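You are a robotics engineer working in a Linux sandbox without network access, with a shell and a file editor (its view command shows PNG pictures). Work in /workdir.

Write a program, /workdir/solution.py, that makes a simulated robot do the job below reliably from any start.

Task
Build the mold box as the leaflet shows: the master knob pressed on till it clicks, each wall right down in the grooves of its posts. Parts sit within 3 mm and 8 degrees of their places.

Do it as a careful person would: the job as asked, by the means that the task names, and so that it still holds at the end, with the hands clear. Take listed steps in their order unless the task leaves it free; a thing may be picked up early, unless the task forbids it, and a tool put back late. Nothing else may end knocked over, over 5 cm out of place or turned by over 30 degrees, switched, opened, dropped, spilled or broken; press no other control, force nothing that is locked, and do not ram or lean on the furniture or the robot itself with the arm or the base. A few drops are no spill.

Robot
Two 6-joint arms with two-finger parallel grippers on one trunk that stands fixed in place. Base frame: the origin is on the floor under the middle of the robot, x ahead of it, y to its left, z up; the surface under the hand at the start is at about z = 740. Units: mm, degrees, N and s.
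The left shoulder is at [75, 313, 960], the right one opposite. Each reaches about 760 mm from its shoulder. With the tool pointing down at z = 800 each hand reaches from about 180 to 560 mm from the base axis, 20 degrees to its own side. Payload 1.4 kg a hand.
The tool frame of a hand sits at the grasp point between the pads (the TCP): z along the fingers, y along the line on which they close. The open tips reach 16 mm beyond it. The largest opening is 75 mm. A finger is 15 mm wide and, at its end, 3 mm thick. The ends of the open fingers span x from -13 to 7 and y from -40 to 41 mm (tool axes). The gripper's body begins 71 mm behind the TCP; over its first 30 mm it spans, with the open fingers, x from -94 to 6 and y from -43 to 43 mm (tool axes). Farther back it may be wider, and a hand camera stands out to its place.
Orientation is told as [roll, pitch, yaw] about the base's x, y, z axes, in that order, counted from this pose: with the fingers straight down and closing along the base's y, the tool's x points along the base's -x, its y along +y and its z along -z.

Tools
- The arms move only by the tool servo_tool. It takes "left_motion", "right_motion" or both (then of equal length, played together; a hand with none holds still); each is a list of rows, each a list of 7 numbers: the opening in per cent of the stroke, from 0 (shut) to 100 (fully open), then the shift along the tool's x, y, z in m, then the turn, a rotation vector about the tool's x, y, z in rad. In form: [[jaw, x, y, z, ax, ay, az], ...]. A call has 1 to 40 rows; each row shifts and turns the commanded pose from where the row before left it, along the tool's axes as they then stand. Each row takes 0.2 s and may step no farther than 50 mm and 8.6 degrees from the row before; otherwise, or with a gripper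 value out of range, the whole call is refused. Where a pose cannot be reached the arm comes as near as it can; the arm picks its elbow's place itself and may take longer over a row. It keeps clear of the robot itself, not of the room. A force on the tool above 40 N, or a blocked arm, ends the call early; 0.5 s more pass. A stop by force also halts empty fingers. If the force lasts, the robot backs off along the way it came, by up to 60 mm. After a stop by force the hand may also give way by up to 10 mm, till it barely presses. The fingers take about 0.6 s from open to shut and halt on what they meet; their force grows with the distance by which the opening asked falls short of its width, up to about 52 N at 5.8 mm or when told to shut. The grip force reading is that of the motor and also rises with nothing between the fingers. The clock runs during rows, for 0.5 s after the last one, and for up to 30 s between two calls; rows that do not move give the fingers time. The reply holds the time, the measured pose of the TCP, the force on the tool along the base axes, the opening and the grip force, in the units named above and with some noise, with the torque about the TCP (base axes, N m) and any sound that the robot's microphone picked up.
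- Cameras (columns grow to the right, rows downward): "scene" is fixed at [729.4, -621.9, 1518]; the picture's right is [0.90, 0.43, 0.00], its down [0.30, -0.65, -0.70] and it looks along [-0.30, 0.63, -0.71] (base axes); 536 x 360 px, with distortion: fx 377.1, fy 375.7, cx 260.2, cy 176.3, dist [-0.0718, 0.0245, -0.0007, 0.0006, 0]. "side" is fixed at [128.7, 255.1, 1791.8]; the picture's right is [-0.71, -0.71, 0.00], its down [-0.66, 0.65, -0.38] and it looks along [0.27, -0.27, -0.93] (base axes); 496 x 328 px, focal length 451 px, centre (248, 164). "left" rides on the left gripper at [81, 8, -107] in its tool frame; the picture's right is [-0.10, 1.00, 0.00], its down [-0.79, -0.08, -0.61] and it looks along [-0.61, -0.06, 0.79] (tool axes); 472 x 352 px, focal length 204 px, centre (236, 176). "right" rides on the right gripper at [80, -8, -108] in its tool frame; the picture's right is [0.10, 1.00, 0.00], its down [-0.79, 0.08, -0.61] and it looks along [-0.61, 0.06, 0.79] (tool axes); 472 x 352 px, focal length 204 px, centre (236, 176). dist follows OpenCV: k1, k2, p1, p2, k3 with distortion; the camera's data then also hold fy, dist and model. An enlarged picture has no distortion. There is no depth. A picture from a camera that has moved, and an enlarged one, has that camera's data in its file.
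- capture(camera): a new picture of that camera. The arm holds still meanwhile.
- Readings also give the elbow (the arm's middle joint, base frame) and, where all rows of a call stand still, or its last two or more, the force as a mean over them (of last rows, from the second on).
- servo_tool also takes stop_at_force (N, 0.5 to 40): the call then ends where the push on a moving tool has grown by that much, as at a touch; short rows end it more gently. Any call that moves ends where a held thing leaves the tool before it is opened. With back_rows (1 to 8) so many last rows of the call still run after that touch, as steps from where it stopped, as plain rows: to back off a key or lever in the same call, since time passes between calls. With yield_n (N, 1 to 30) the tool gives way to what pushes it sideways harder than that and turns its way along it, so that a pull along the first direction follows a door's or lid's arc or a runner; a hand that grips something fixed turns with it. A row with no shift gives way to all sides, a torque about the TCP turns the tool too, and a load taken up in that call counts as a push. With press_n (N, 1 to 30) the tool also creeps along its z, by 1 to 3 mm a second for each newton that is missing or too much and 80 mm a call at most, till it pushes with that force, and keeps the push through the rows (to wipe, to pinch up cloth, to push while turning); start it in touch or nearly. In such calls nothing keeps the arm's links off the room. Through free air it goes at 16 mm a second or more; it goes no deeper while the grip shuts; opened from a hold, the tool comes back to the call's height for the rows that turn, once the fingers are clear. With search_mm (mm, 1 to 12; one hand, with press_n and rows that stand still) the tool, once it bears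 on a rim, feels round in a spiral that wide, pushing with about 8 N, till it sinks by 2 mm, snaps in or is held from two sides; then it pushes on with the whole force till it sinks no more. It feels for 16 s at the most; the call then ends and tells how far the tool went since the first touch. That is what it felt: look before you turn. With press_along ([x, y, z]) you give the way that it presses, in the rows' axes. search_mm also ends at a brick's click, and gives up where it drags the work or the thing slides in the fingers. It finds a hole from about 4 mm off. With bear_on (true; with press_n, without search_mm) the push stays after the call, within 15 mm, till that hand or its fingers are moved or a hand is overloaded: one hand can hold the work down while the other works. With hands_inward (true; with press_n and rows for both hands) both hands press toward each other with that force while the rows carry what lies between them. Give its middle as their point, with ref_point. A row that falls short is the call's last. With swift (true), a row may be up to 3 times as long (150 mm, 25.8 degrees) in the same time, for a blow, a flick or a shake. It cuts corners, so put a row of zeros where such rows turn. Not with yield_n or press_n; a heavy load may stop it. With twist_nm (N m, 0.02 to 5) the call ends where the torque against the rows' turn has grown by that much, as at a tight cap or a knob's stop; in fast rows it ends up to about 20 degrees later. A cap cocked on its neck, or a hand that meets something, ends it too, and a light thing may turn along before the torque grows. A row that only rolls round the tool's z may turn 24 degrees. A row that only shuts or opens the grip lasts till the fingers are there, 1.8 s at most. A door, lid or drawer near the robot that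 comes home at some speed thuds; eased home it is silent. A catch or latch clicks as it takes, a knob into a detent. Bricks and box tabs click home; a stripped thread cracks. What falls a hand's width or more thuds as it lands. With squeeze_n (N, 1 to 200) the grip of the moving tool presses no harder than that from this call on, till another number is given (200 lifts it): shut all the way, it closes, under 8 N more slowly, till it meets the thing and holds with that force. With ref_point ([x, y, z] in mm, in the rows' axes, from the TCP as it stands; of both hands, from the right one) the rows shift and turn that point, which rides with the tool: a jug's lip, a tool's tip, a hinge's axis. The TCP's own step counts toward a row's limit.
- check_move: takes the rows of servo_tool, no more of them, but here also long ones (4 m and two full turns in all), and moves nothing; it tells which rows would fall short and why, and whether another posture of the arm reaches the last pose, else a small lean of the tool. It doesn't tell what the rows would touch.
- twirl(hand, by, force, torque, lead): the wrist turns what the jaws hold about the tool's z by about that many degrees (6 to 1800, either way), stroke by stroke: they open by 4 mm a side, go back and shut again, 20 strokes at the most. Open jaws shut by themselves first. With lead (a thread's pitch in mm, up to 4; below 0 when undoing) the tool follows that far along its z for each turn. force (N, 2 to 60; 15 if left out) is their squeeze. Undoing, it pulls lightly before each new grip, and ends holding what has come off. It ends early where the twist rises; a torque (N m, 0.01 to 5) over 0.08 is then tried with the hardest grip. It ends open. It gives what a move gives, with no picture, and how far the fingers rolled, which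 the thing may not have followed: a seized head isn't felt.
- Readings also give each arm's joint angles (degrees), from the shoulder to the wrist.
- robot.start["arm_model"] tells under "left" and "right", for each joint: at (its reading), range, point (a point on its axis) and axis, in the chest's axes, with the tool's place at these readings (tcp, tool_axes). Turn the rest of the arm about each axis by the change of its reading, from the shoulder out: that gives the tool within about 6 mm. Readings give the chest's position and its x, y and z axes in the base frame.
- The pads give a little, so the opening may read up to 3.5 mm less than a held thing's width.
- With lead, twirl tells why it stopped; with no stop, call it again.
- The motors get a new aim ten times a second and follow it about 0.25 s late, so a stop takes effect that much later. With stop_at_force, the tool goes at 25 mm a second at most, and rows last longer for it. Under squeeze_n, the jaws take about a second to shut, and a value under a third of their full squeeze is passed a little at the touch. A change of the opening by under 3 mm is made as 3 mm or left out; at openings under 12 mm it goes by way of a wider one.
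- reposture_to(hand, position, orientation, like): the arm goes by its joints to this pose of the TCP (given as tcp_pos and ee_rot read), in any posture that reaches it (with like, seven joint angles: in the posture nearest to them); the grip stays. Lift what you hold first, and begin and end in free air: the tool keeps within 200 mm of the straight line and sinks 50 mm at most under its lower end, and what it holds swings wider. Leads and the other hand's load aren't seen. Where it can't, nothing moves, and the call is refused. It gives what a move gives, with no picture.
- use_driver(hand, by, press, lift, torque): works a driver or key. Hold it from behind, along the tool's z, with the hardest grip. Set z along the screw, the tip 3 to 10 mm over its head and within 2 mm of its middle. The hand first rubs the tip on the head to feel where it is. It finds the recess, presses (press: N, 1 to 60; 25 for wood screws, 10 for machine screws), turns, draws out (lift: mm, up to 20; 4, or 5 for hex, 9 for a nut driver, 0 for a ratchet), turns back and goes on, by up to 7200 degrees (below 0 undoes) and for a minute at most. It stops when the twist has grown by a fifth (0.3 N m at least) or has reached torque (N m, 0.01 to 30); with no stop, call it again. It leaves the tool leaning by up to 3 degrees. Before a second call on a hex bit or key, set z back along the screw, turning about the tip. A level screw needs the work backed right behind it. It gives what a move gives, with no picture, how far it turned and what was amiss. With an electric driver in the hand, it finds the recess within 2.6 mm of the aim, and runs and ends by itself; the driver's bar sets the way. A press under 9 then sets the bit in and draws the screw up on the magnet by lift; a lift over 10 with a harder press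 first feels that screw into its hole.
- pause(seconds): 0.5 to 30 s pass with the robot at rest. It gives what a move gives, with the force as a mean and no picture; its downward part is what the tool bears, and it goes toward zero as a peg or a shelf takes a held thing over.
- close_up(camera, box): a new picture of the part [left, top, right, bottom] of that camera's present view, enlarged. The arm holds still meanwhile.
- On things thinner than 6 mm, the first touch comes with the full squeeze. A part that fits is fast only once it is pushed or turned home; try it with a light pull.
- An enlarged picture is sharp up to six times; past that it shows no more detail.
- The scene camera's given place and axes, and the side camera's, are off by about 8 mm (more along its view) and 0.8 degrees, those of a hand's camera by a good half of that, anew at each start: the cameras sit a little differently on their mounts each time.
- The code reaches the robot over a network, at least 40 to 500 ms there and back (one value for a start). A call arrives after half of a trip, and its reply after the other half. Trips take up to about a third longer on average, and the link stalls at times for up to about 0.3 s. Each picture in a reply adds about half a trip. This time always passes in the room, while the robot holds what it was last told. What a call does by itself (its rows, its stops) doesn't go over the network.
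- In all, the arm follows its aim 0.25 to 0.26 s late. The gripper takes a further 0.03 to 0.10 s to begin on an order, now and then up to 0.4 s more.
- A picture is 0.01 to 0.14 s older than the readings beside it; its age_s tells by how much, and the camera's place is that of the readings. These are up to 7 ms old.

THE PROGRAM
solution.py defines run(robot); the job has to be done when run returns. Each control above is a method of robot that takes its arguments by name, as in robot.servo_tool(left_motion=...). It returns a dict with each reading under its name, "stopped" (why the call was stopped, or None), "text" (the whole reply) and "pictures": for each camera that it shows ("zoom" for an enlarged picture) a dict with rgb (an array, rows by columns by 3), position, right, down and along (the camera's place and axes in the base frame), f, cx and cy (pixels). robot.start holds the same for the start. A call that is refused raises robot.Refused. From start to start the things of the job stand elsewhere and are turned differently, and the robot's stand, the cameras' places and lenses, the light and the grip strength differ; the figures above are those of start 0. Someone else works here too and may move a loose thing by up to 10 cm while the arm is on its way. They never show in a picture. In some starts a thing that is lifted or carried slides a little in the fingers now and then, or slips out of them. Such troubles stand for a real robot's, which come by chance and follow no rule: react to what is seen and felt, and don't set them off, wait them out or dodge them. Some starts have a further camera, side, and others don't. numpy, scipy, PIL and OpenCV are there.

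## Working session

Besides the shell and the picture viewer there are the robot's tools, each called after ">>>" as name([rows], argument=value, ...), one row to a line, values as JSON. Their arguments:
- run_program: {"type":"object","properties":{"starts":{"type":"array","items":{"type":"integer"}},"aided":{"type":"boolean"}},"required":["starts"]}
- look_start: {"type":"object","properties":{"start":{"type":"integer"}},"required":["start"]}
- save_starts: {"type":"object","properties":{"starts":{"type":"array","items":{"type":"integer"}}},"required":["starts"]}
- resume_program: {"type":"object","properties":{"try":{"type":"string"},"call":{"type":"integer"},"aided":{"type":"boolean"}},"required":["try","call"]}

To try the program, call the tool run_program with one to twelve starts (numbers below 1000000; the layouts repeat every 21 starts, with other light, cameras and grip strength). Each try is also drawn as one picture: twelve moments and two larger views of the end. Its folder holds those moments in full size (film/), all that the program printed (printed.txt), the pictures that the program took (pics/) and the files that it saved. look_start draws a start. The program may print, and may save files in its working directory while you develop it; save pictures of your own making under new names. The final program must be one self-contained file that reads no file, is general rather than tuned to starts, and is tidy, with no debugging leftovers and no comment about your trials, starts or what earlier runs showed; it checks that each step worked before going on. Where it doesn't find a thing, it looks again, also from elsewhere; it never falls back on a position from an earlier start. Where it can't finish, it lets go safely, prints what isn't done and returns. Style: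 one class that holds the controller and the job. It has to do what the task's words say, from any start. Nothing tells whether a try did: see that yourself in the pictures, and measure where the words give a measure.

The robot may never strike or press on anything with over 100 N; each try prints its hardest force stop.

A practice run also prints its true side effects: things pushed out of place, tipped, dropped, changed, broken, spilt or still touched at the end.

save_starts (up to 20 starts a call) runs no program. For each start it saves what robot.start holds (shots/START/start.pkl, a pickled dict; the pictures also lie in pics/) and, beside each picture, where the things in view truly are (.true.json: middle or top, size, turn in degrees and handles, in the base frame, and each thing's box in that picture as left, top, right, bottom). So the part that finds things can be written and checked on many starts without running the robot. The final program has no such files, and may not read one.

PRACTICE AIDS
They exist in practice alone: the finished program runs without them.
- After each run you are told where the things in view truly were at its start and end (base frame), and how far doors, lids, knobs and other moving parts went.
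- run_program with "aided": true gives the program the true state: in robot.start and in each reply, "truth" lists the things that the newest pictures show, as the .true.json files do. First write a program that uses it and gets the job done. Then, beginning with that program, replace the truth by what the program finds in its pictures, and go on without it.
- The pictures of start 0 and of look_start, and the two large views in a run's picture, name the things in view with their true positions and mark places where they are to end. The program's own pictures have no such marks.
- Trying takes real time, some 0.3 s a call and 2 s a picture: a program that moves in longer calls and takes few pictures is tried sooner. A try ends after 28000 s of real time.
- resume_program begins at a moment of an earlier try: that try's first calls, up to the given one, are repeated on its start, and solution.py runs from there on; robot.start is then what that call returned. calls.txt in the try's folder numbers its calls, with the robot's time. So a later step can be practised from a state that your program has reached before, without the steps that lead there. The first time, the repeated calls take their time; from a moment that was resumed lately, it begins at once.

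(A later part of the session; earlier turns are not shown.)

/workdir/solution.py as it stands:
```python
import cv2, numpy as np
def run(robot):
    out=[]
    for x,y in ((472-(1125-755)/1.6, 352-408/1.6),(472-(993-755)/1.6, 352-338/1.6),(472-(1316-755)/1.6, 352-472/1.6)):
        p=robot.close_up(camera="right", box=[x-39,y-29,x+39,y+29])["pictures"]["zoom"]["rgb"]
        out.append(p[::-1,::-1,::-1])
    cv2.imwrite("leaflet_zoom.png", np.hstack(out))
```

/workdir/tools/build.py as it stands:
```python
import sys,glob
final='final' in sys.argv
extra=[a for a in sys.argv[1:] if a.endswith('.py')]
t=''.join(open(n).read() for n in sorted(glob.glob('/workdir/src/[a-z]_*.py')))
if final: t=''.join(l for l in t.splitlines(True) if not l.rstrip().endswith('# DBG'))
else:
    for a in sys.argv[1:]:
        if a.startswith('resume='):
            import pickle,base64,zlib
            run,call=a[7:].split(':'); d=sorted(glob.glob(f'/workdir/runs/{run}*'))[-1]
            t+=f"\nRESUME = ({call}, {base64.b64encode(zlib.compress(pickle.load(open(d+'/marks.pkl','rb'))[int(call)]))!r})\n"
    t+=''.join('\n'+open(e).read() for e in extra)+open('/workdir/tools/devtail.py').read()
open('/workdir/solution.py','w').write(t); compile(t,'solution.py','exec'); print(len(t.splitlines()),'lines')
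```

>>> resume_program(try="038_start225", call=54)

```text
start 225: the program ran to its end; ended at 108 s after 3 calls; force stops 0; side effects: none; picture: runs/039_start225/film.png
truly, at the start (base frame, mm): corner post middle [477.0, -108.0, 765.0], turned -155.0 degrees; corner post middle [422.0, -110.0, 765.0], turned -139.0 degrees; corner post middle [629.0, -193.0, 765.0], turned 13.0 degrees; corner post middle [489.0, -217.0, 765.0], turned 164.0 degrees; long mold wall middle [431.0, 210.0, 769.0], turned -84.0 degrees; short mold wall middle [475.0, 215.0, 769.0], turned -84.0 degrees; long mold wall middle [519.0, 220.0, 769.0], turned -84.0 degrees; short mold wall middle [562.0, 225.0, 769.0], turned -84.0 degrees; master knob middle [548.0, -121.0, 755.0], turned 166.0 degrees; wall holder middle [497.0, 217.0, 748.0], turned -84.0 degrees
truly, at the end (base frame, mm): corner post middle [477.0, -108.0, 765.0], turned -155.0 degrees; corner post middle [422.0, -110.0, 765.0], turned -139.0 degrees; corner post middle [629.0, -193.0, 765.0], turned 13.0 degrees; corner post middle [489.0, -217.0, 765.0], turned 164.0 degrees; long mold wall middle [431.0, 210.0, 769.0], turned -84.0 degrees; short mold wall middle [475.0, 215.0, 769.0], turned -84.0 degrees; long mold wall middle [519.0, 220.0, 769.0], turned -84.0 degrees; short mold wall middle [562.0, 225.0, 769.0], turned -84.0 degrees; master knob middle [548.0, -121.0, 755.0], turned 166.0 degrees; wall holder middle [497.0, 217.0, 748.0], turned -84.0 degrees
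```

```bash
cd /workdir && python3 tools/build.py final && cmp solution.py tmp/final_v1.py && echo same; wc -l solution.py; ls runs/039_start225 runs/039_start225/pics | head -40
```

```text
2007 lines
same
2007 solution.py
runs/039_start225:
calls.txt
film
film.png
leaflet_zoom.png
pics
printed.txt
solution.py

runs/039_start225/pics:
071_zoom.json
071_zoom.png
072_zoom.json
072_zoom.png
073_zoom.json
073_zoom.png
```

View /workdir/runs/039_start225/leaflet_zoom.png

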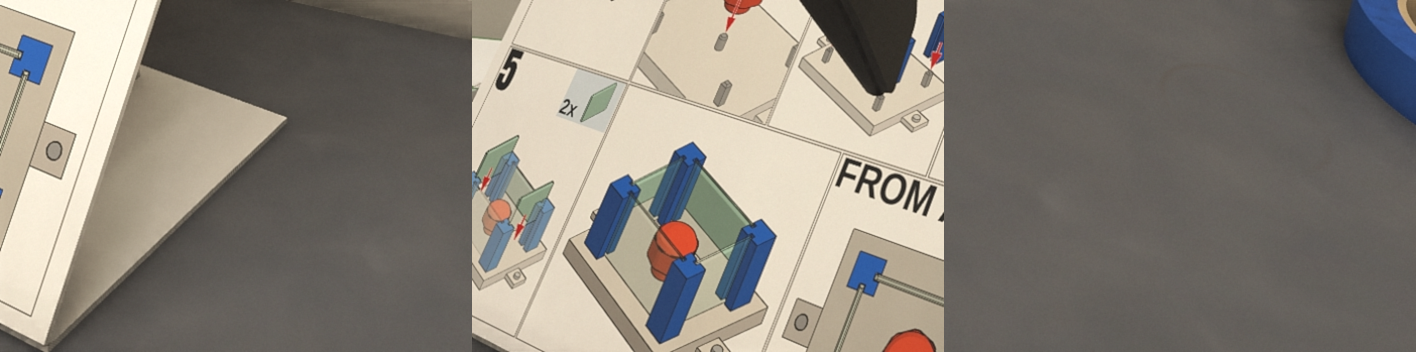

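```bash
cd /workdir && cat > solution.py <<'EOF'
import cv2, numpy as np
def run(robot):
    out=[]
    x0,y0=472-(993-755)/1.6, 352-338/1.6
    for dx,dy in ((-33,-28),(0,18),(-30,30)):
        x,y=x0+dx,y0+dy
        p=robot.close_up(camera="right", box=[x-39,y-29,x+39,y+29])["pictures"]["zoom"]["rgb"]
        out.append(p[::-1,::-1,::-1])
    cv2.imwrite("leaflet_zoom.png", cv2.resize(np.hstack(out),None,fx=1.3,fy=1.3,interpolation=cv2.INTER_CUBIC))
EOF
```

```text
(no output)
```

>>> resume_program(try="038_start225", call=54)

```text
start 225: the program ran to its end; ended at 108 s after 3 calls; force stops 0; side effects: none; picture: runs/040_start225/film.png
truly, at the start (base frame, mm): corner post middle [477.0, -108.0, 765.0], turned -155.0 degrees; corner post middle [422.0, -110.0, 765.0], turned -139.0 degrees; corner post middle [629.0, -193.0, 765.0], turned 13.0 degrees; corner post middle [489.0, -217.0, 765.0], turned 164.0 degrees; long mold wall middle [431.0, 210.0, 769.0], turned -84.0 degrees; short mold wall middle [475.0, 215.0, 769.0], turned -84.0 degrees; long mold wall middle [519.0, 220.0, 769.0], turned -84.0 degrees; short mold wall middle [562.0, 225.0, 769.0], turned -84.0 degrees; master knob middle [548.0, -121.0, 755.0], turned 166.0 degrees; wall holder middle [497.0, 217.0, 748.0], turned -84.0 degrees
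truly, at the end (base frame, mm): corner post middle [477.0, -108.0, 765.0], turned -155.0 degrees; corner post middle [422.0, -110.0, 765.0], turned -139.0 degrees; corner post middle [629.0, -193.0, 765.0], turned 13.0 degrees; corner post middle [489.0, -217.0, 765.0], turned 164.0 degrees; long mold wall middle [431.0, 210.0, 769.0], turned -84.0 degrees; short mold wall middle [475.0, 215.0, 769.0], turned -84.0 degrees; long mold wall middle [519.0, 220.0, 769.0], turned -84.0 degrees; short mold wall middle [562.0, 225.0, 769.0], turned -84.0 degrees; master knob middle [548.0, -121.0, 755.0], turned 166.0 degrees; wall holder middle [497.0, 217.0, 748.0], turned -84.0 degrees
```

```bash
cd /workdir && python3 tools/build.py final && cmp solution.py tmp/final_v1.py && echo same; ls runs | tail -3
```

```text
2007 lines
same
038_start250
039_start225
040_start225
```

View /workdir/runs/040_start225/leaflet_zoom.png

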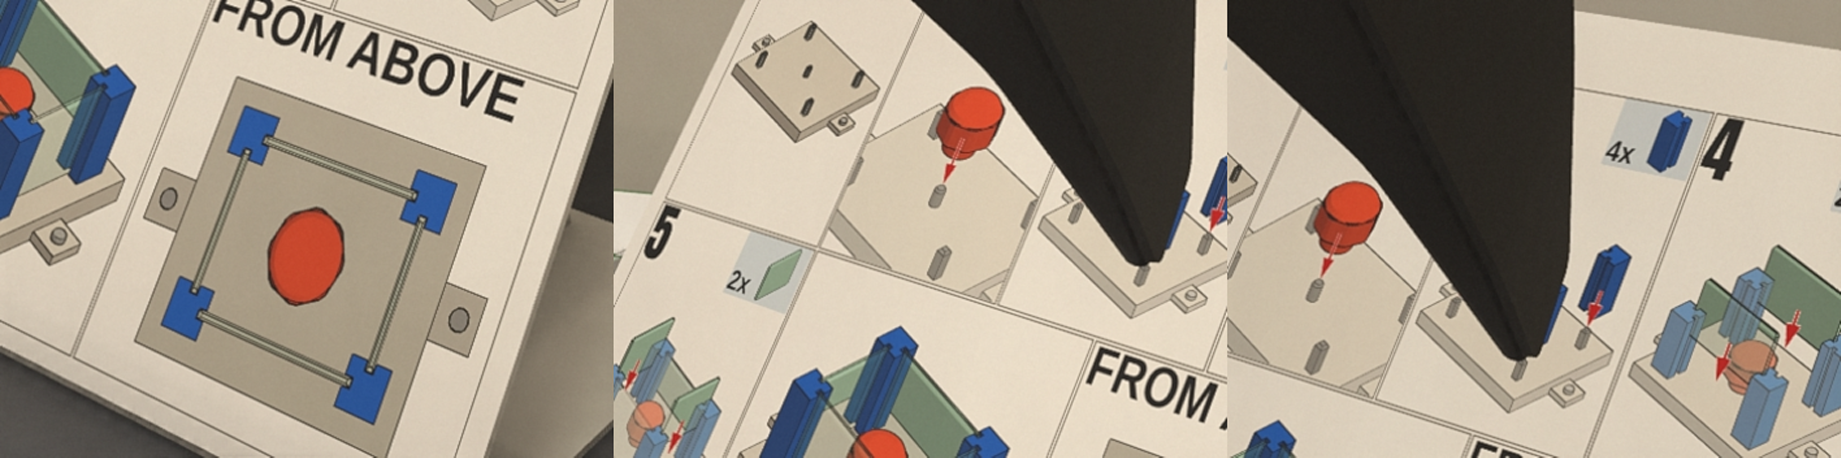

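>>> run_program(starts=[300,301,302,303,304,305,306,307,308,309,310,311])

```text
start 300: the program ran to its end; ended at 893 s after 415 calls; force stops 0; side effects: none; picture: runs/041_start300/film.png
truly, at the start (base frame, mm): corner post middle [625.0, -99.0, 765.0], turned -57.0 degrees; corner post middle [494.0, -180.0, 765.0], turned -39.0 degrees; corner post middle [396.0, -274.0, 765.0], turned 88.0 degrees; corner post middle [535.0, -291.0, 765.0], turned -44.0 degrees; long mold wall middle [426.0, 347.0, 769.0], turned -77.0 degrees; short mold wall middle [469.0, 357.0, 769.0], turned -77.0 degrees; long mold wall middle [512.0, 368.0, 769.0], turned -77.0 degrees; short mold wall middle [555.0, 378.0, 769.0], turned -77.0 degrees; master knob middle [513.0, -60.0, 755.0], turned 108.0 degrees; wall holder middle [490.0, 363.0, 748.0], turned -77.0 degrees
truly, at the end (base frame, mm): corner post middle [479.0, 48.0, 777.0], turned 1.0 degrees; corner post middle [479.0, 152.0, 777.0], turned -89.0 degrees; corner post middle [559.0, 48.0, 777.0], turned 88.0 degrees; corner post middle [559.0, 152.0, 777.0], turned 179.0 degrees; long mold wall middle [559.0, 101.0, 777.0], turned -90.0 degrees; short mold wall middle [519.0, 153.0, 777.0], turned 0.0 degrees; long mold wall middle [479.0, 100.0, 777.0], turned -90.0 degrees; short mold wall middle [519.0, 49.0, 777.0], turned 0.0 degrees; master knob middle [519.0, 100.0, 767.0], turned 48.0 degrees; wall holder middle [488.0, 362.0, 748.0], turned -76.0 degrees
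The mold box is built.

start 301: the program ran to its end; ended at 805 s after 465 calls; force stops 0; side effects: none; picture: runs/041_start301/film.png
truly, at the start (base frame, mm): corner post middle [480.0, -86.0, 765.0], turned 37.0 degrees; corner post middle [567.0, -44.0, 765.0], turned 129.0 degrees; corner post middle [370.0, -186.0, 765.0], turned -167.0 degrees; corner post middle [725.0, -150.0, 765.0], turned 24.0 degrees; long mold wall middle [460.0, 278.0, 769.0], turned -58.0 degrees; short mold wall middle [497.0, 301.0, 769.0], turned -58.0 degrees; long mold wall middle [535.0, 324.0, 769.0], turned -58.0 degrees; short mold wall middle [572.0, 347.0, 769.0], turned -58.0 degrees; master knob middle [624.0, -89.0, 755.0], turned -83.0 degrees; wall holder middle [516.0, 313.0, 748.0], turned -58.0 degrees
truly, at the end (base frame, mm): corner post middle [559.0, 48.0, 777.0], turned 87.0 degrees; corner post middle [559.0, 152.0, 777.0], turned 178.0 degrees; corner post middle [479.0, 152.0, 777.0], turned -89.0 degrees; corner post middle [479.0, 48.0, 777.0], turned 1.0 degrees; long mold wall middle [479.0, 100.0, 777.0], turned -90.0 degrees; short mold wall middle [519.0, 152.0, 777.0], turned 0.0 degrees; long mold wall middle [559.0, 100.0, 777.0], turned -90.0 degrees; short mold wall middle [519.0, 48.0, 777.0], turned 0.0 degrees; master knob middle [519.0, 100.0, 767.0], turned -87.0 degrees; wall holder middle [515.0, 313.0, 748.0], turned -58.0 degrees
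The mold box is built.

start 302: the program ran to its end; ended at 878 s after 418 calls; force stops 0; side effects: none; picture: runs/041_start302/film.png
truly, at the start (base frame, mm): corner post middle [361.0, -93.0, 765.0], turned 61.0 degrees; corner post middle [519.0, -148.0, 765.0], turned 131.0 degrees; corner post middle [662.0, -129.0, 765.0], turned 125.0 degrees; corner post middle [460.0, -333.0, 765.0], turned 156.0 degrees; long mold wall middle [422.0, 372.0, 769.0], turned -107.0 degrees; short mold wall middle [464.0, 359.0, 769.0], turned -107.0 degrees; long mold wall middle [506.0, 346.0, 769.0], turned -107.0 degrees; short mold wall middle [548.0, 334.0, 769.0], turned -107.0 degrees; master knob middle [580.0, -136.0, 755.0], turned -41.0 degrees; wall holder middle [485.0, 353.0, 748.0], turned -107.0 degrees
truly, at the end (base frame, mm): corner post middle [479.0, 48.0, 777.0], turned 3.0 degrees; corner post middle [559.0, 152.0, 777.0], turned 178.0 degrees; corner post middle [559.0, 48.0, 777.0], turned 87.0 degrees; corner post middle [479.0, 152.0, 777.0], turned -89.0 degrees; long mold wall middle [479.0, 100.0, 777.0], turned 90.0 degrees; short mold wall middle [519.0, 152.0, 777.0], turned -180.0 degrees; long mold wall middle [559.0, 100.0, 777.0], turned 90.0 degrees; short mold wall middle [519.0, 49.0, 777.0], turned -180.0 degrees; master knob middle [519.0, 100.0, 767.0], turned -41.0 degrees; wall holder middle [480.0, 355.0, 748.0], turned -106.0 degrees
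The mold box is built.

start 303: the program ran to its end; ended at 660 s after 398 calls; force stops 0; side effects: none; picture: runs/041_start303/film.png
truly, at the start (base frame, mm): corner post middle [410.0, -165.0, 765.0], turned -77.0 degrees; corner post middle [457.0, -306.0, 765.0], turned -144.0 degrees; corner post middle [484.0, -260.0, 765.0], turned -148.0 degrees; corner post middle [570.0, -293.0, 765.0], turned 77.0 degrees; long mold wall middle [400.0, 263.0, 769.0], turned -125.0 degrees; short mold wall middle [436.0, 238.0, 769.0], turned -125.0 degrees; long mold wall middle [472.0, 213.0, 769.0], turned -125.0 degrees; short mold wall middle [508.0, 188.0, 769.0], turned -125.0 degrees; master knob middle [670.0, 8.0, 755.0], turned 88.0 degrees; wall holder middle [454.0, 225.0, 748.0], turned -125.0 degrees
truly, at the end (base frame, mm): corner post middle [479.0, 52.0, 777.0], turned -90.0 degrees; corner post middle [559.0, 52.0, 777.0], turned 178.0 degrees; corner post middle [479.0, -52.0, 777.0], turned 2.0 degrees; corner post middle [559.0, -52.0, 777.0], turned 90.0 degrees; long mold wall middle [479.0, 1.0, 777.0], turned 90.0 degrees; short mold wall middle [520.0, -51.0, 777.0], turned 180.0 degrees; long mold wall middle [559.0, 1.0, 777.0], turned -90.0 degrees; short mold wall middle [519.0, 52.0, 777.0], turned -180.0 degrees; master knob middle [519.0, 0.0, 767.0], turned 106.0 degrees; wall holder middle [450.0, 228.0, 748.0], turned -125.0 degrees
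The mold box is built.

start 304: the program ran to its end; ended at 679 s after 383 calls; force stops 0; side effects: none; picture: runs/041_start304/film.png
truly, at the start (base frame, mm): corner post middle [425.0, -145.0, 765.0], turned -117.0 degrees; corner post middle [529.0, -229.0, 765.0], turned 13.0 degrees; corner post middle [629.0, -152.0, 765.0], turned -155.0 degrees; corner post middle [631.0, -304.0, 765.0], turned -117.0 degrees; long mold wall middle [430.0, 366.0, 769.0], turned -126.0 degrees; short mold wall middle [466.0, 340.0, 769.0], turned -126.0 degrees; long mold wall middle [502.0, 315.0, 769.0], turned -126.0 degrees; short mold wall middle [538.0, 289.0, 769.0], turned -126.0 degrees; master knob middle [539.0, -117.0, 755.0], turned -79.0 degrees; wall holder middle [484.0, 327.0, 748.0], turned -126.0 degrees
truly, at the end (base frame, mm): corner post middle [559.0, 102.0, 777.0], turned 177.0 degrees; corner post middle [559.0, -2.0, 777.0], turned 88.0 degrees; corner post middle [479.0, 102.0, 777.0], turned -90.0 degrees; corner post middle [479.0, -2.0, 777.0], turned 2.0 degrees; long mold wall middle [559.0, 50.0, 777.0], turned 90.0 degrees; short mold wall middle [519.0, -1.0, 777.0], turned -180.0 degrees; long mold wall middle [479.0, 50.0, 777.0], turned 90.0 degrees; short mold wall middle [519.0, 102.0, 777.0], turned -180.0 degrees; master knob middle [519.0, 50.0, 767.0], turned -45.0 degrees; wall holder middle [483.0, 328.0, 748.0], turned -125.0 degrees
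The mold box is built.

start 305: the program ran to its end; ended at 685 s after 400 calls; force stops 0; side effects: none; picture: runs/041_start305/film.png
truly, at the start (base frame, mm): corner post middle [442.0, -180.0, 765.0], turned -39.0 degrees; corner post middle [534.0, -251.0, 765.0], turned -80.0 degrees; corner post middle [699.0, -298.0, 765.0], turned 40.0 degrees; corner post middle [541.0, -495.0, 765.0], turned 79.0 degrees; long mold wall middle [412.0, 213.0, 769.0], turned -120.0 degrees; short mold wall middle [450.0, 191.0, 769.0], turned -120.0 degrees; long mold wall middle [488.0, 168.0, 769.0], turned -120.0 degrees; short mold wall middle [525.0, 146.0, 769.0], turned -120.0 degrees; master knob middle [645.0, -185.0, 755.0], turned -27.0 degrees; wall holder middle [469.0, 180.0, 748.0], turned -120.0 degrees
truly, at the end (base frame, mm): corner post middle [559.0, -102.0, 777.0], turned 87.0 degrees; corner post middle [479.0, 2.0, 777.0], turned -90.0 degrees; corner post middle [479.0, -102.0, 777.0], turned 0.0 degrees; corner post middle [559.0, 2.0, 777.0], turned 179.0 degrees; long mold wall middle [559.0, -50.0, 777.0], turned -90.0 degrees; short mold wall middle [519.0, -101.0, 777.0], turned -180.0 degrees; long mold wall middle [479.0, -50.0, 777.0], turned 89.0 degrees; short mold wall middle [520.0, 2.0, 777.0], turned 180.0 degrees; master knob middle [519.0, -50.0, 767.0], turned -28.0 degrees; wall holder middle [465.0, 181.0, 748.0], turned -120.0 degrees
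The mold box is built.

start 306: the program ran to its end; ended at 630 s after 386 calls; force stops 0; side effects: none; picture: runs/041_start306/film.png
truly, at the start (base frame, mm): corner post middle [338.0, -67.0, 765.0], turned 95.0 degrees; corner post middle [554.0, -114.0, 765.0], turned -156.0 degrees; corner post middle [548.0, -322.0, 765.0], turned -179.0 degrees; corner post middle [456.0, -365.0, 765.0], turned 34.0 degrees; long mold wall middle [420.0, 212.0, 769.0], turned -65.0 degrees; short mold wall middle [460.0, 231.0, 769.0], turned -65.0 degrees; long mold wall middle [500.0, 249.0, 769.0], turned -65.0 degrees; short mold wall middle [540.0, 268.0, 769.0], turned -65.0 degrees; master knob middle [569.0, -60.0, 755.0], turned -81.0 degrees; wall holder middle [480.0, 240.0, 748.0], turned -65.0 degrees
truly, at the end (base frame, mm): corner post middle [559.0, 102.0, 777.0], turned 179.0 degrees; corner post middle [479.0, 102.0, 777.0], turned -90.0 degrees; corner post middle [479.0, -2.0, 777.0], turned 1.0 degrees; corner post middle [559.0, -2.0, 777.0], turned 87.0 degrees; long mold wall middle [559.0, 51.0, 777.0], turned -90.0 degrees; short mold wall middle [519.0, 103.0, 777.0], turned 0.0 degrees; long mold wall middle [479.0, 51.0, 777.0], turned -90.0 degrees; short mold wall middle [519.0, -1.0, 777.0], turned 0.0 degrees; master knob middle [519.0, 50.0, 767.0], turned -88.0 degrees; wall holder middle [479.0, 239.0, 748.0], turned -65.0 degrees
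The mold box is built.

start 307: the program ran to its end; ended at 731 s after 392 calls; force stops 0; side effects: none; picture: runs/041_start307/film.png
truly, at the start (base frame, mm): corner post middle [377.0, -230.0, 765.0], turned 110.0 degrees; corner post middle [627.0, -224.0, 765.0], turned 0.0 degrees; corner post middle [465.0, -398.0, 765.0], turned -92.0 degrees; corner post middle [583.0, -510.0, 765.0], turned 95.0 degrees; long mold wall middle [472.0, 114.0, 769.0], turned -92.0 degrees; short mold wall middle [516.0, 113.0, 769.0], turned -92.0 degrees; long mold wall middle [560.0, 111.0, 769.0], turned -92.0 degrees; short mold wall middle [604.0, 110.0, 769.0], turned -92.0 degrees; master knob middle [498.0, -280.0, 755.0], turned 166.0 degrees; wall holder middle [538.0, 112.0, 748.0], turned -92.0 degrees
truly, at the end (base frame, mm): corner post middle [479.0, -48.0, 777.0], turned -90.0 degrees; corner post middle [559.0, -152.0, 777.0], turned 89.0 degrees; corner post middle [479.0, -152.0, 777.0], turned 2.0 degrees; corner post middle [559.0, -48.0, 777.0], turned 179.0 degrees; long mold wall middle [559.0, -99.0, 777.0], turned -90.0 degrees; short mold wall middle [519.0, -48.0, 777.0], turned 0.0 degrees; long mold wall middle [479.0, -99.0, 777.0], turned -91.0 degrees; short mold wall middle [519.0, -152.0, 777.0], turned 0.0 degrees; master knob middle [519.0, -100.0, 767.0], turned 123.0 degrees
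The mold box is built.

start 308: the program ran to its end; ended at 780 s after 400 calls; force stops 0; side effects: none; picture: runs/041_start308/film.png
truly, at the start (base frame, mm): corner post middle [407.0, 28.0, 765.0], turned 140.0 degrees; corner post middle [424.0, -72.0, 765.0], turned -52.0 degrees; corner post middle [586.0, -310.0, 765.0], turned -147.0 degrees; corner post middle [500.0, -298.0, 765.0], turned -18.0 degrees; long mold wall middle [366.0, 217.0, 769.0], turned -90.0 degrees; short mold wall middle [410.0, 216.0, 769.0], turned -90.0 degrees; long mold wall middle [454.0, 216.0, 769.0], turned -90.0 degrees; short mold wall middle [498.0, 216.0, 769.0], turned -90.0 degrees; master knob middle [604.0, -154.0, 755.0], turned 157.0 degrees; wall holder middle [432.0, 216.0, 748.0], turned -90.0 degrees
truly, at the end (base frame, mm): corner post middle [559.0, 102.0, 777.0], turned 179.0 degrees; corner post middle [479.0, 102.0, 777.0], turned -90.0 degrees; corner post middle [479.0, -2.0, 777.0], turned 3.0 degrees; corner post middle [559.0, -2.0, 777.0], turned 90.0 degrees; long mold wall middle [559.0, 50.0, 777.0], turned -90.0 degrees; short mold wall middle [519.0, 102.0, 777.0], turned 0.0 degrees; long mold wall middle [479.0, 51.0, 777.0], turned -90.0 degrees; short mold wall middle [520.0, -1.0, 777.0], turned 0.0 degrees; master knob middle [519.0, 50.0, 767.0], turned 151.0 degrees; wall holder middle [430.0, 216.0, 748.0], turned -90.0 degrees
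The mold box is built.

start 309: the program ran to its end; ended at 751 s after 407 calls; force stops 0; side effects: none; picture: runs/041_start309/film.png
truly, at the start (base frame, mm): corner post middle [477.0, -108.0, 765.0], turned -155.0 degrees; corner post middle [421.0, -110.0, 765.0], turned -139.0 degrees; corner post middle [629.0, -193.0, 765.0], turned 13.0 degrees; corner post middle [489.0, -217.0, 765.0], turned 164.0 degrees; long mold wall middle [431.0, 210.0, 769.0], turned -84.0 degrees; short mold wall middle [475.0, 214.0, 769.0], turned -84.0 degrees; long mold wall middle [519.0, 219.0, 769.0], turned -84.0 degrees; short mold wall middle [562.0, 224.0, 769.0], turned -84.0 degrees; master knob middle [548.0, -121.0, 755.0], turned 166.0 degrees; wall holder middle [497.0, 217.0, 748.0], turned -84.0 degrees
truly, at the end (base frame, mm): corner post middle [559.0, 102.0, 777.0], turned 180.0 degrees; corner post middle [479.0, 102.0, 777.0], turned -89.0 degrees; corner post middle [479.0, -2.0, 777.0], turned 2.0 degrees; corner post middle [559.0, -2.0, 777.0], turned 90.0 degrees; long mold wall middle [479.0, 51.0, 777.0], turned -90.0 degrees; short mold wall middle [520.0, -1.0, 777.0], turned 0.0 degrees; long mold wall middle [559.0, 51.0, 777.0], turned -90.0 degrees; short mold wall middle [519.0, 102.0, 777.0], turned 0.0 degrees; master knob middle [519.0, 50.0, 767.0], turned 153.0 degrees; wall holder middle [496.0, 217.0, 748.0], turned -84.0 degrees
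The mold box is built.

start 310: the program ran to its end; ended at 839 s after 461 calls; force stops 0; side effects: none; picture: runs/041_start310/film.png
truly, at the start (base frame, mm): corner post middle [392.0, 96.0, 765.0], turned 2.0 degrees; corner post middle [541.0, -134.0, 765.0], turned 33.0 degrees; corner post middle [423.0, -258.0, 765.0], turned 14.0 degrees; corner post middle [419.0, -334.0, 765.0], turned -139.0 degrees; long mold wall middle [389.0, 316.0, 769.0], turned -57.0 degrees; short mold wall middle [426.0, 341.0, 769.0], turned -57.0 degrees; long mold wall middle [463.0, 365.0, 769.0], turned -57.0 degrees; short mold wall middle [500.0, 389.0, 769.0], turned -57.0 degrees; master knob middle [657.0, -34.0, 755.0], turned 164.0 degrees; wall holder middle [444.0, 353.0, 748.0], turned -57.0 degrees
truly, at the end (base frame, mm): corner post middle [479.0, 152.0, 777.0], turned -90.0 degrees; corner post middle [559.0, 48.0, 777.0], turned 87.0 degrees; corner post middle [559.0, 152.0, 777.0], turned 178.0 degrees; corner post middle [479.0, 48.0, 777.0], turned 3.0 degrees; long mold wall middle [559.0, 100.0, 777.0], turned -90.0 degrees; short mold wall middle [518.0, 152.0, 777.0], turned 0.0 degrees; long mold wall middle [479.0, 100.0, 777.0], turned -90.0 degrees; short mold wall middle [519.0, 49.0, 777.0], turned 0.0 degrees; master knob middle [519.0, 100.0, 767.0], turned -148.0 degrees; wall holder middle [443.0, 352.0, 748.0], turned -56.0 degrees
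The mold box is built.

start 311: the program ran to its end; ended at 814 s after 414 calls; force stops 0; side effects: none; picture: runs/041_start311/film.png
truly, at the start (base frame, mm): corner post middle [454.0, -194.0, 765.0], turned -91.0 degrees; corner post middle [498.0, -250.0, 765.0], turned -139.0 degrees; corner post middle [667.0, -180.0, 765.0], turned -23.0 degrees; corner post middle [575.0, -374.0, 765.0], turned -64.0 degrees; long mold wall middle [372.0, 139.0, 769.0], turned -72.0 degrees; short mold wall middle [414.0, 152.0, 769.0], turned -72.0 degrees; long mold wall middle [455.0, 166.0, 769.0], turned -72.0 degrees; short mold wall middle [497.0, 179.0, 769.0], turned -72.0 degrees; master knob middle [581.0, -153.0, 755.0], turned -121.0 degrees; wall holder middle [434.0, 159.0, 748.0], turned -72.0 degrees
truly, at the end (base frame, mm): corner post middle [479.0, 52.0, 777.0], turned -90.0 degrees; corner post middle [559.0, 52.0, 777.0], turned 180.0 degrees; corner post middle [559.0, -52.0, 777.0], turned 90.0 degrees; corner post middle [479.0, -52.0, 777.0], turned 3.0 degrees; long mold wall middle [559.0, 1.0, 777.0], turned -90.0 degrees; short mold wall middle [520.0, -52.0, 777.0], turned 0.0 degrees; long mold wall middle [479.0, 1.0, 777.0], turned -90.0 degrees; short mold wall middle [519.0, 53.0, 777.0], turned 0.0 degrees; master knob middle [519.0, 0.0, 767.0], turned -88.0 degrees; wall holder middle [430.0, 158.0, 748.0], turned -72.0 degrees
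The mold box is built.
```

View /workdir/runs/041_start307/film.png

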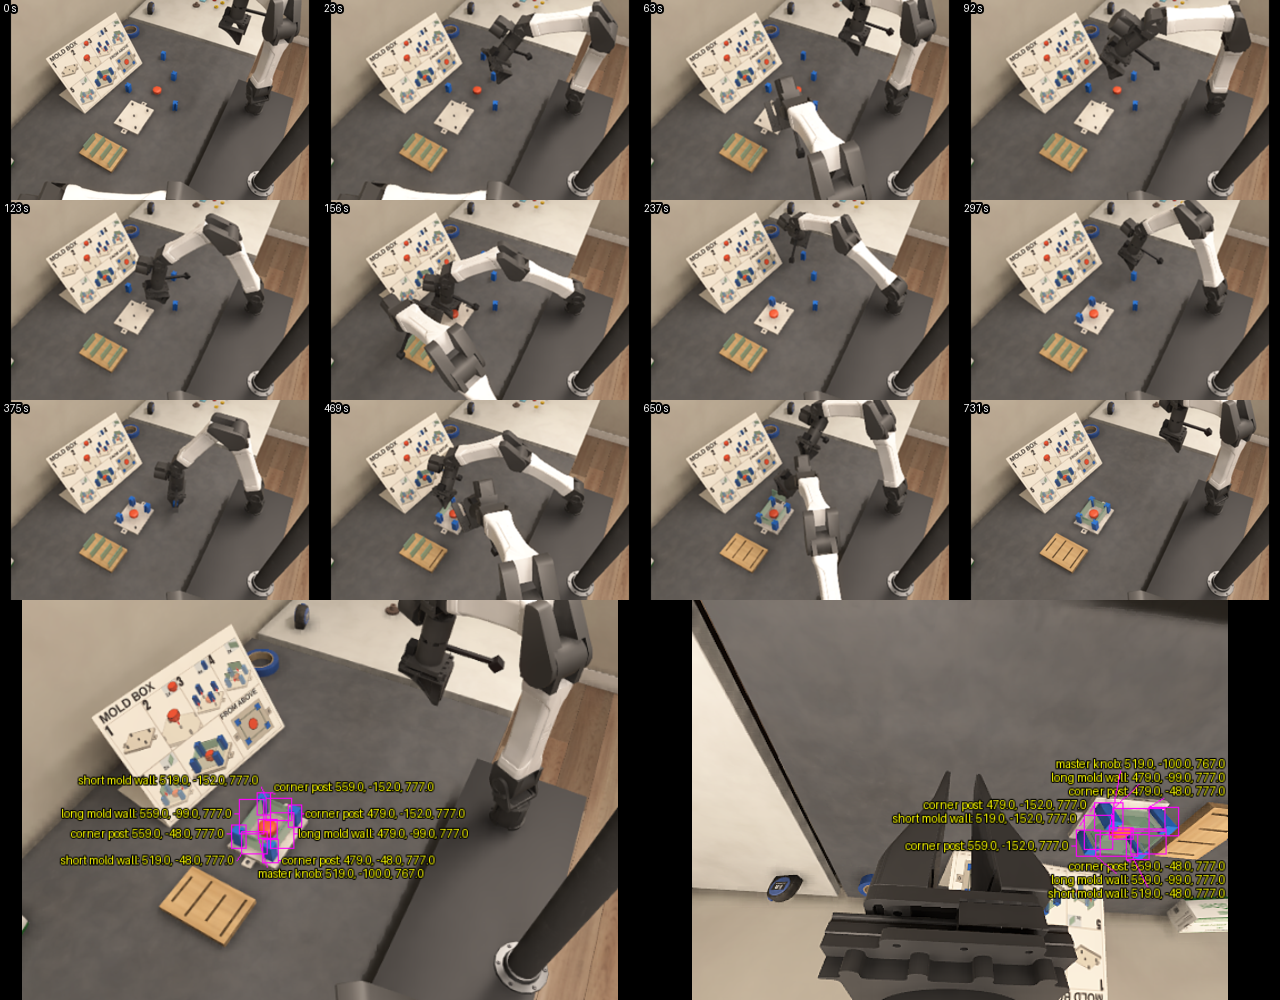

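```bash
cd /workdir && for s in 300 301 302 303 304 305 306 307 308 309 310 311; do echo "== $s: $(cat runs/041_start$s/printed.txt | tr '\n' '|')"; grep -ci click runs/041_start$s/calls.txt; done; head -20 runs/041_start300/calls.txt | cut -c1-200
```

```text
== 300: The mold box is built.|
0
== 301: The mold box is built.|
0
== 302: The mold box is built.|
0
== 303: The mold box is built.|
0
== 304: The mold box is built.|
0
== 305: The mold box is built.|
0
== 306: The mold box is built.|
0
== 307: The mold box is built.|
0
== 308: The mold box is built.|
0
== 309: The mold box is built.|
0
== 310: The mold box is built.|
0
== 311: The mold box is built.|
0
1 3.8 s servo_tool
2 8.1 s servo_tool
3 8.4 s capture
4 9.0 s close_up
5 9.7 s capture
6 11.4 s close_up
7 15.4 s servo_tool
8 15.8 s close_up
9 19.4 s servo_tool
10 19.8 s close_up
11 23.6 s servo_tool
12 24.0 s close_up
13 26.7 s servo_tool
14 27.1 s close_up
15 30.1 s servo_tool
16 30.5 s close_up
17 33.4 s servo_tool
18 33.8 s close_up
19 37.4 s servo_tool
20 37.8 s close_up
```

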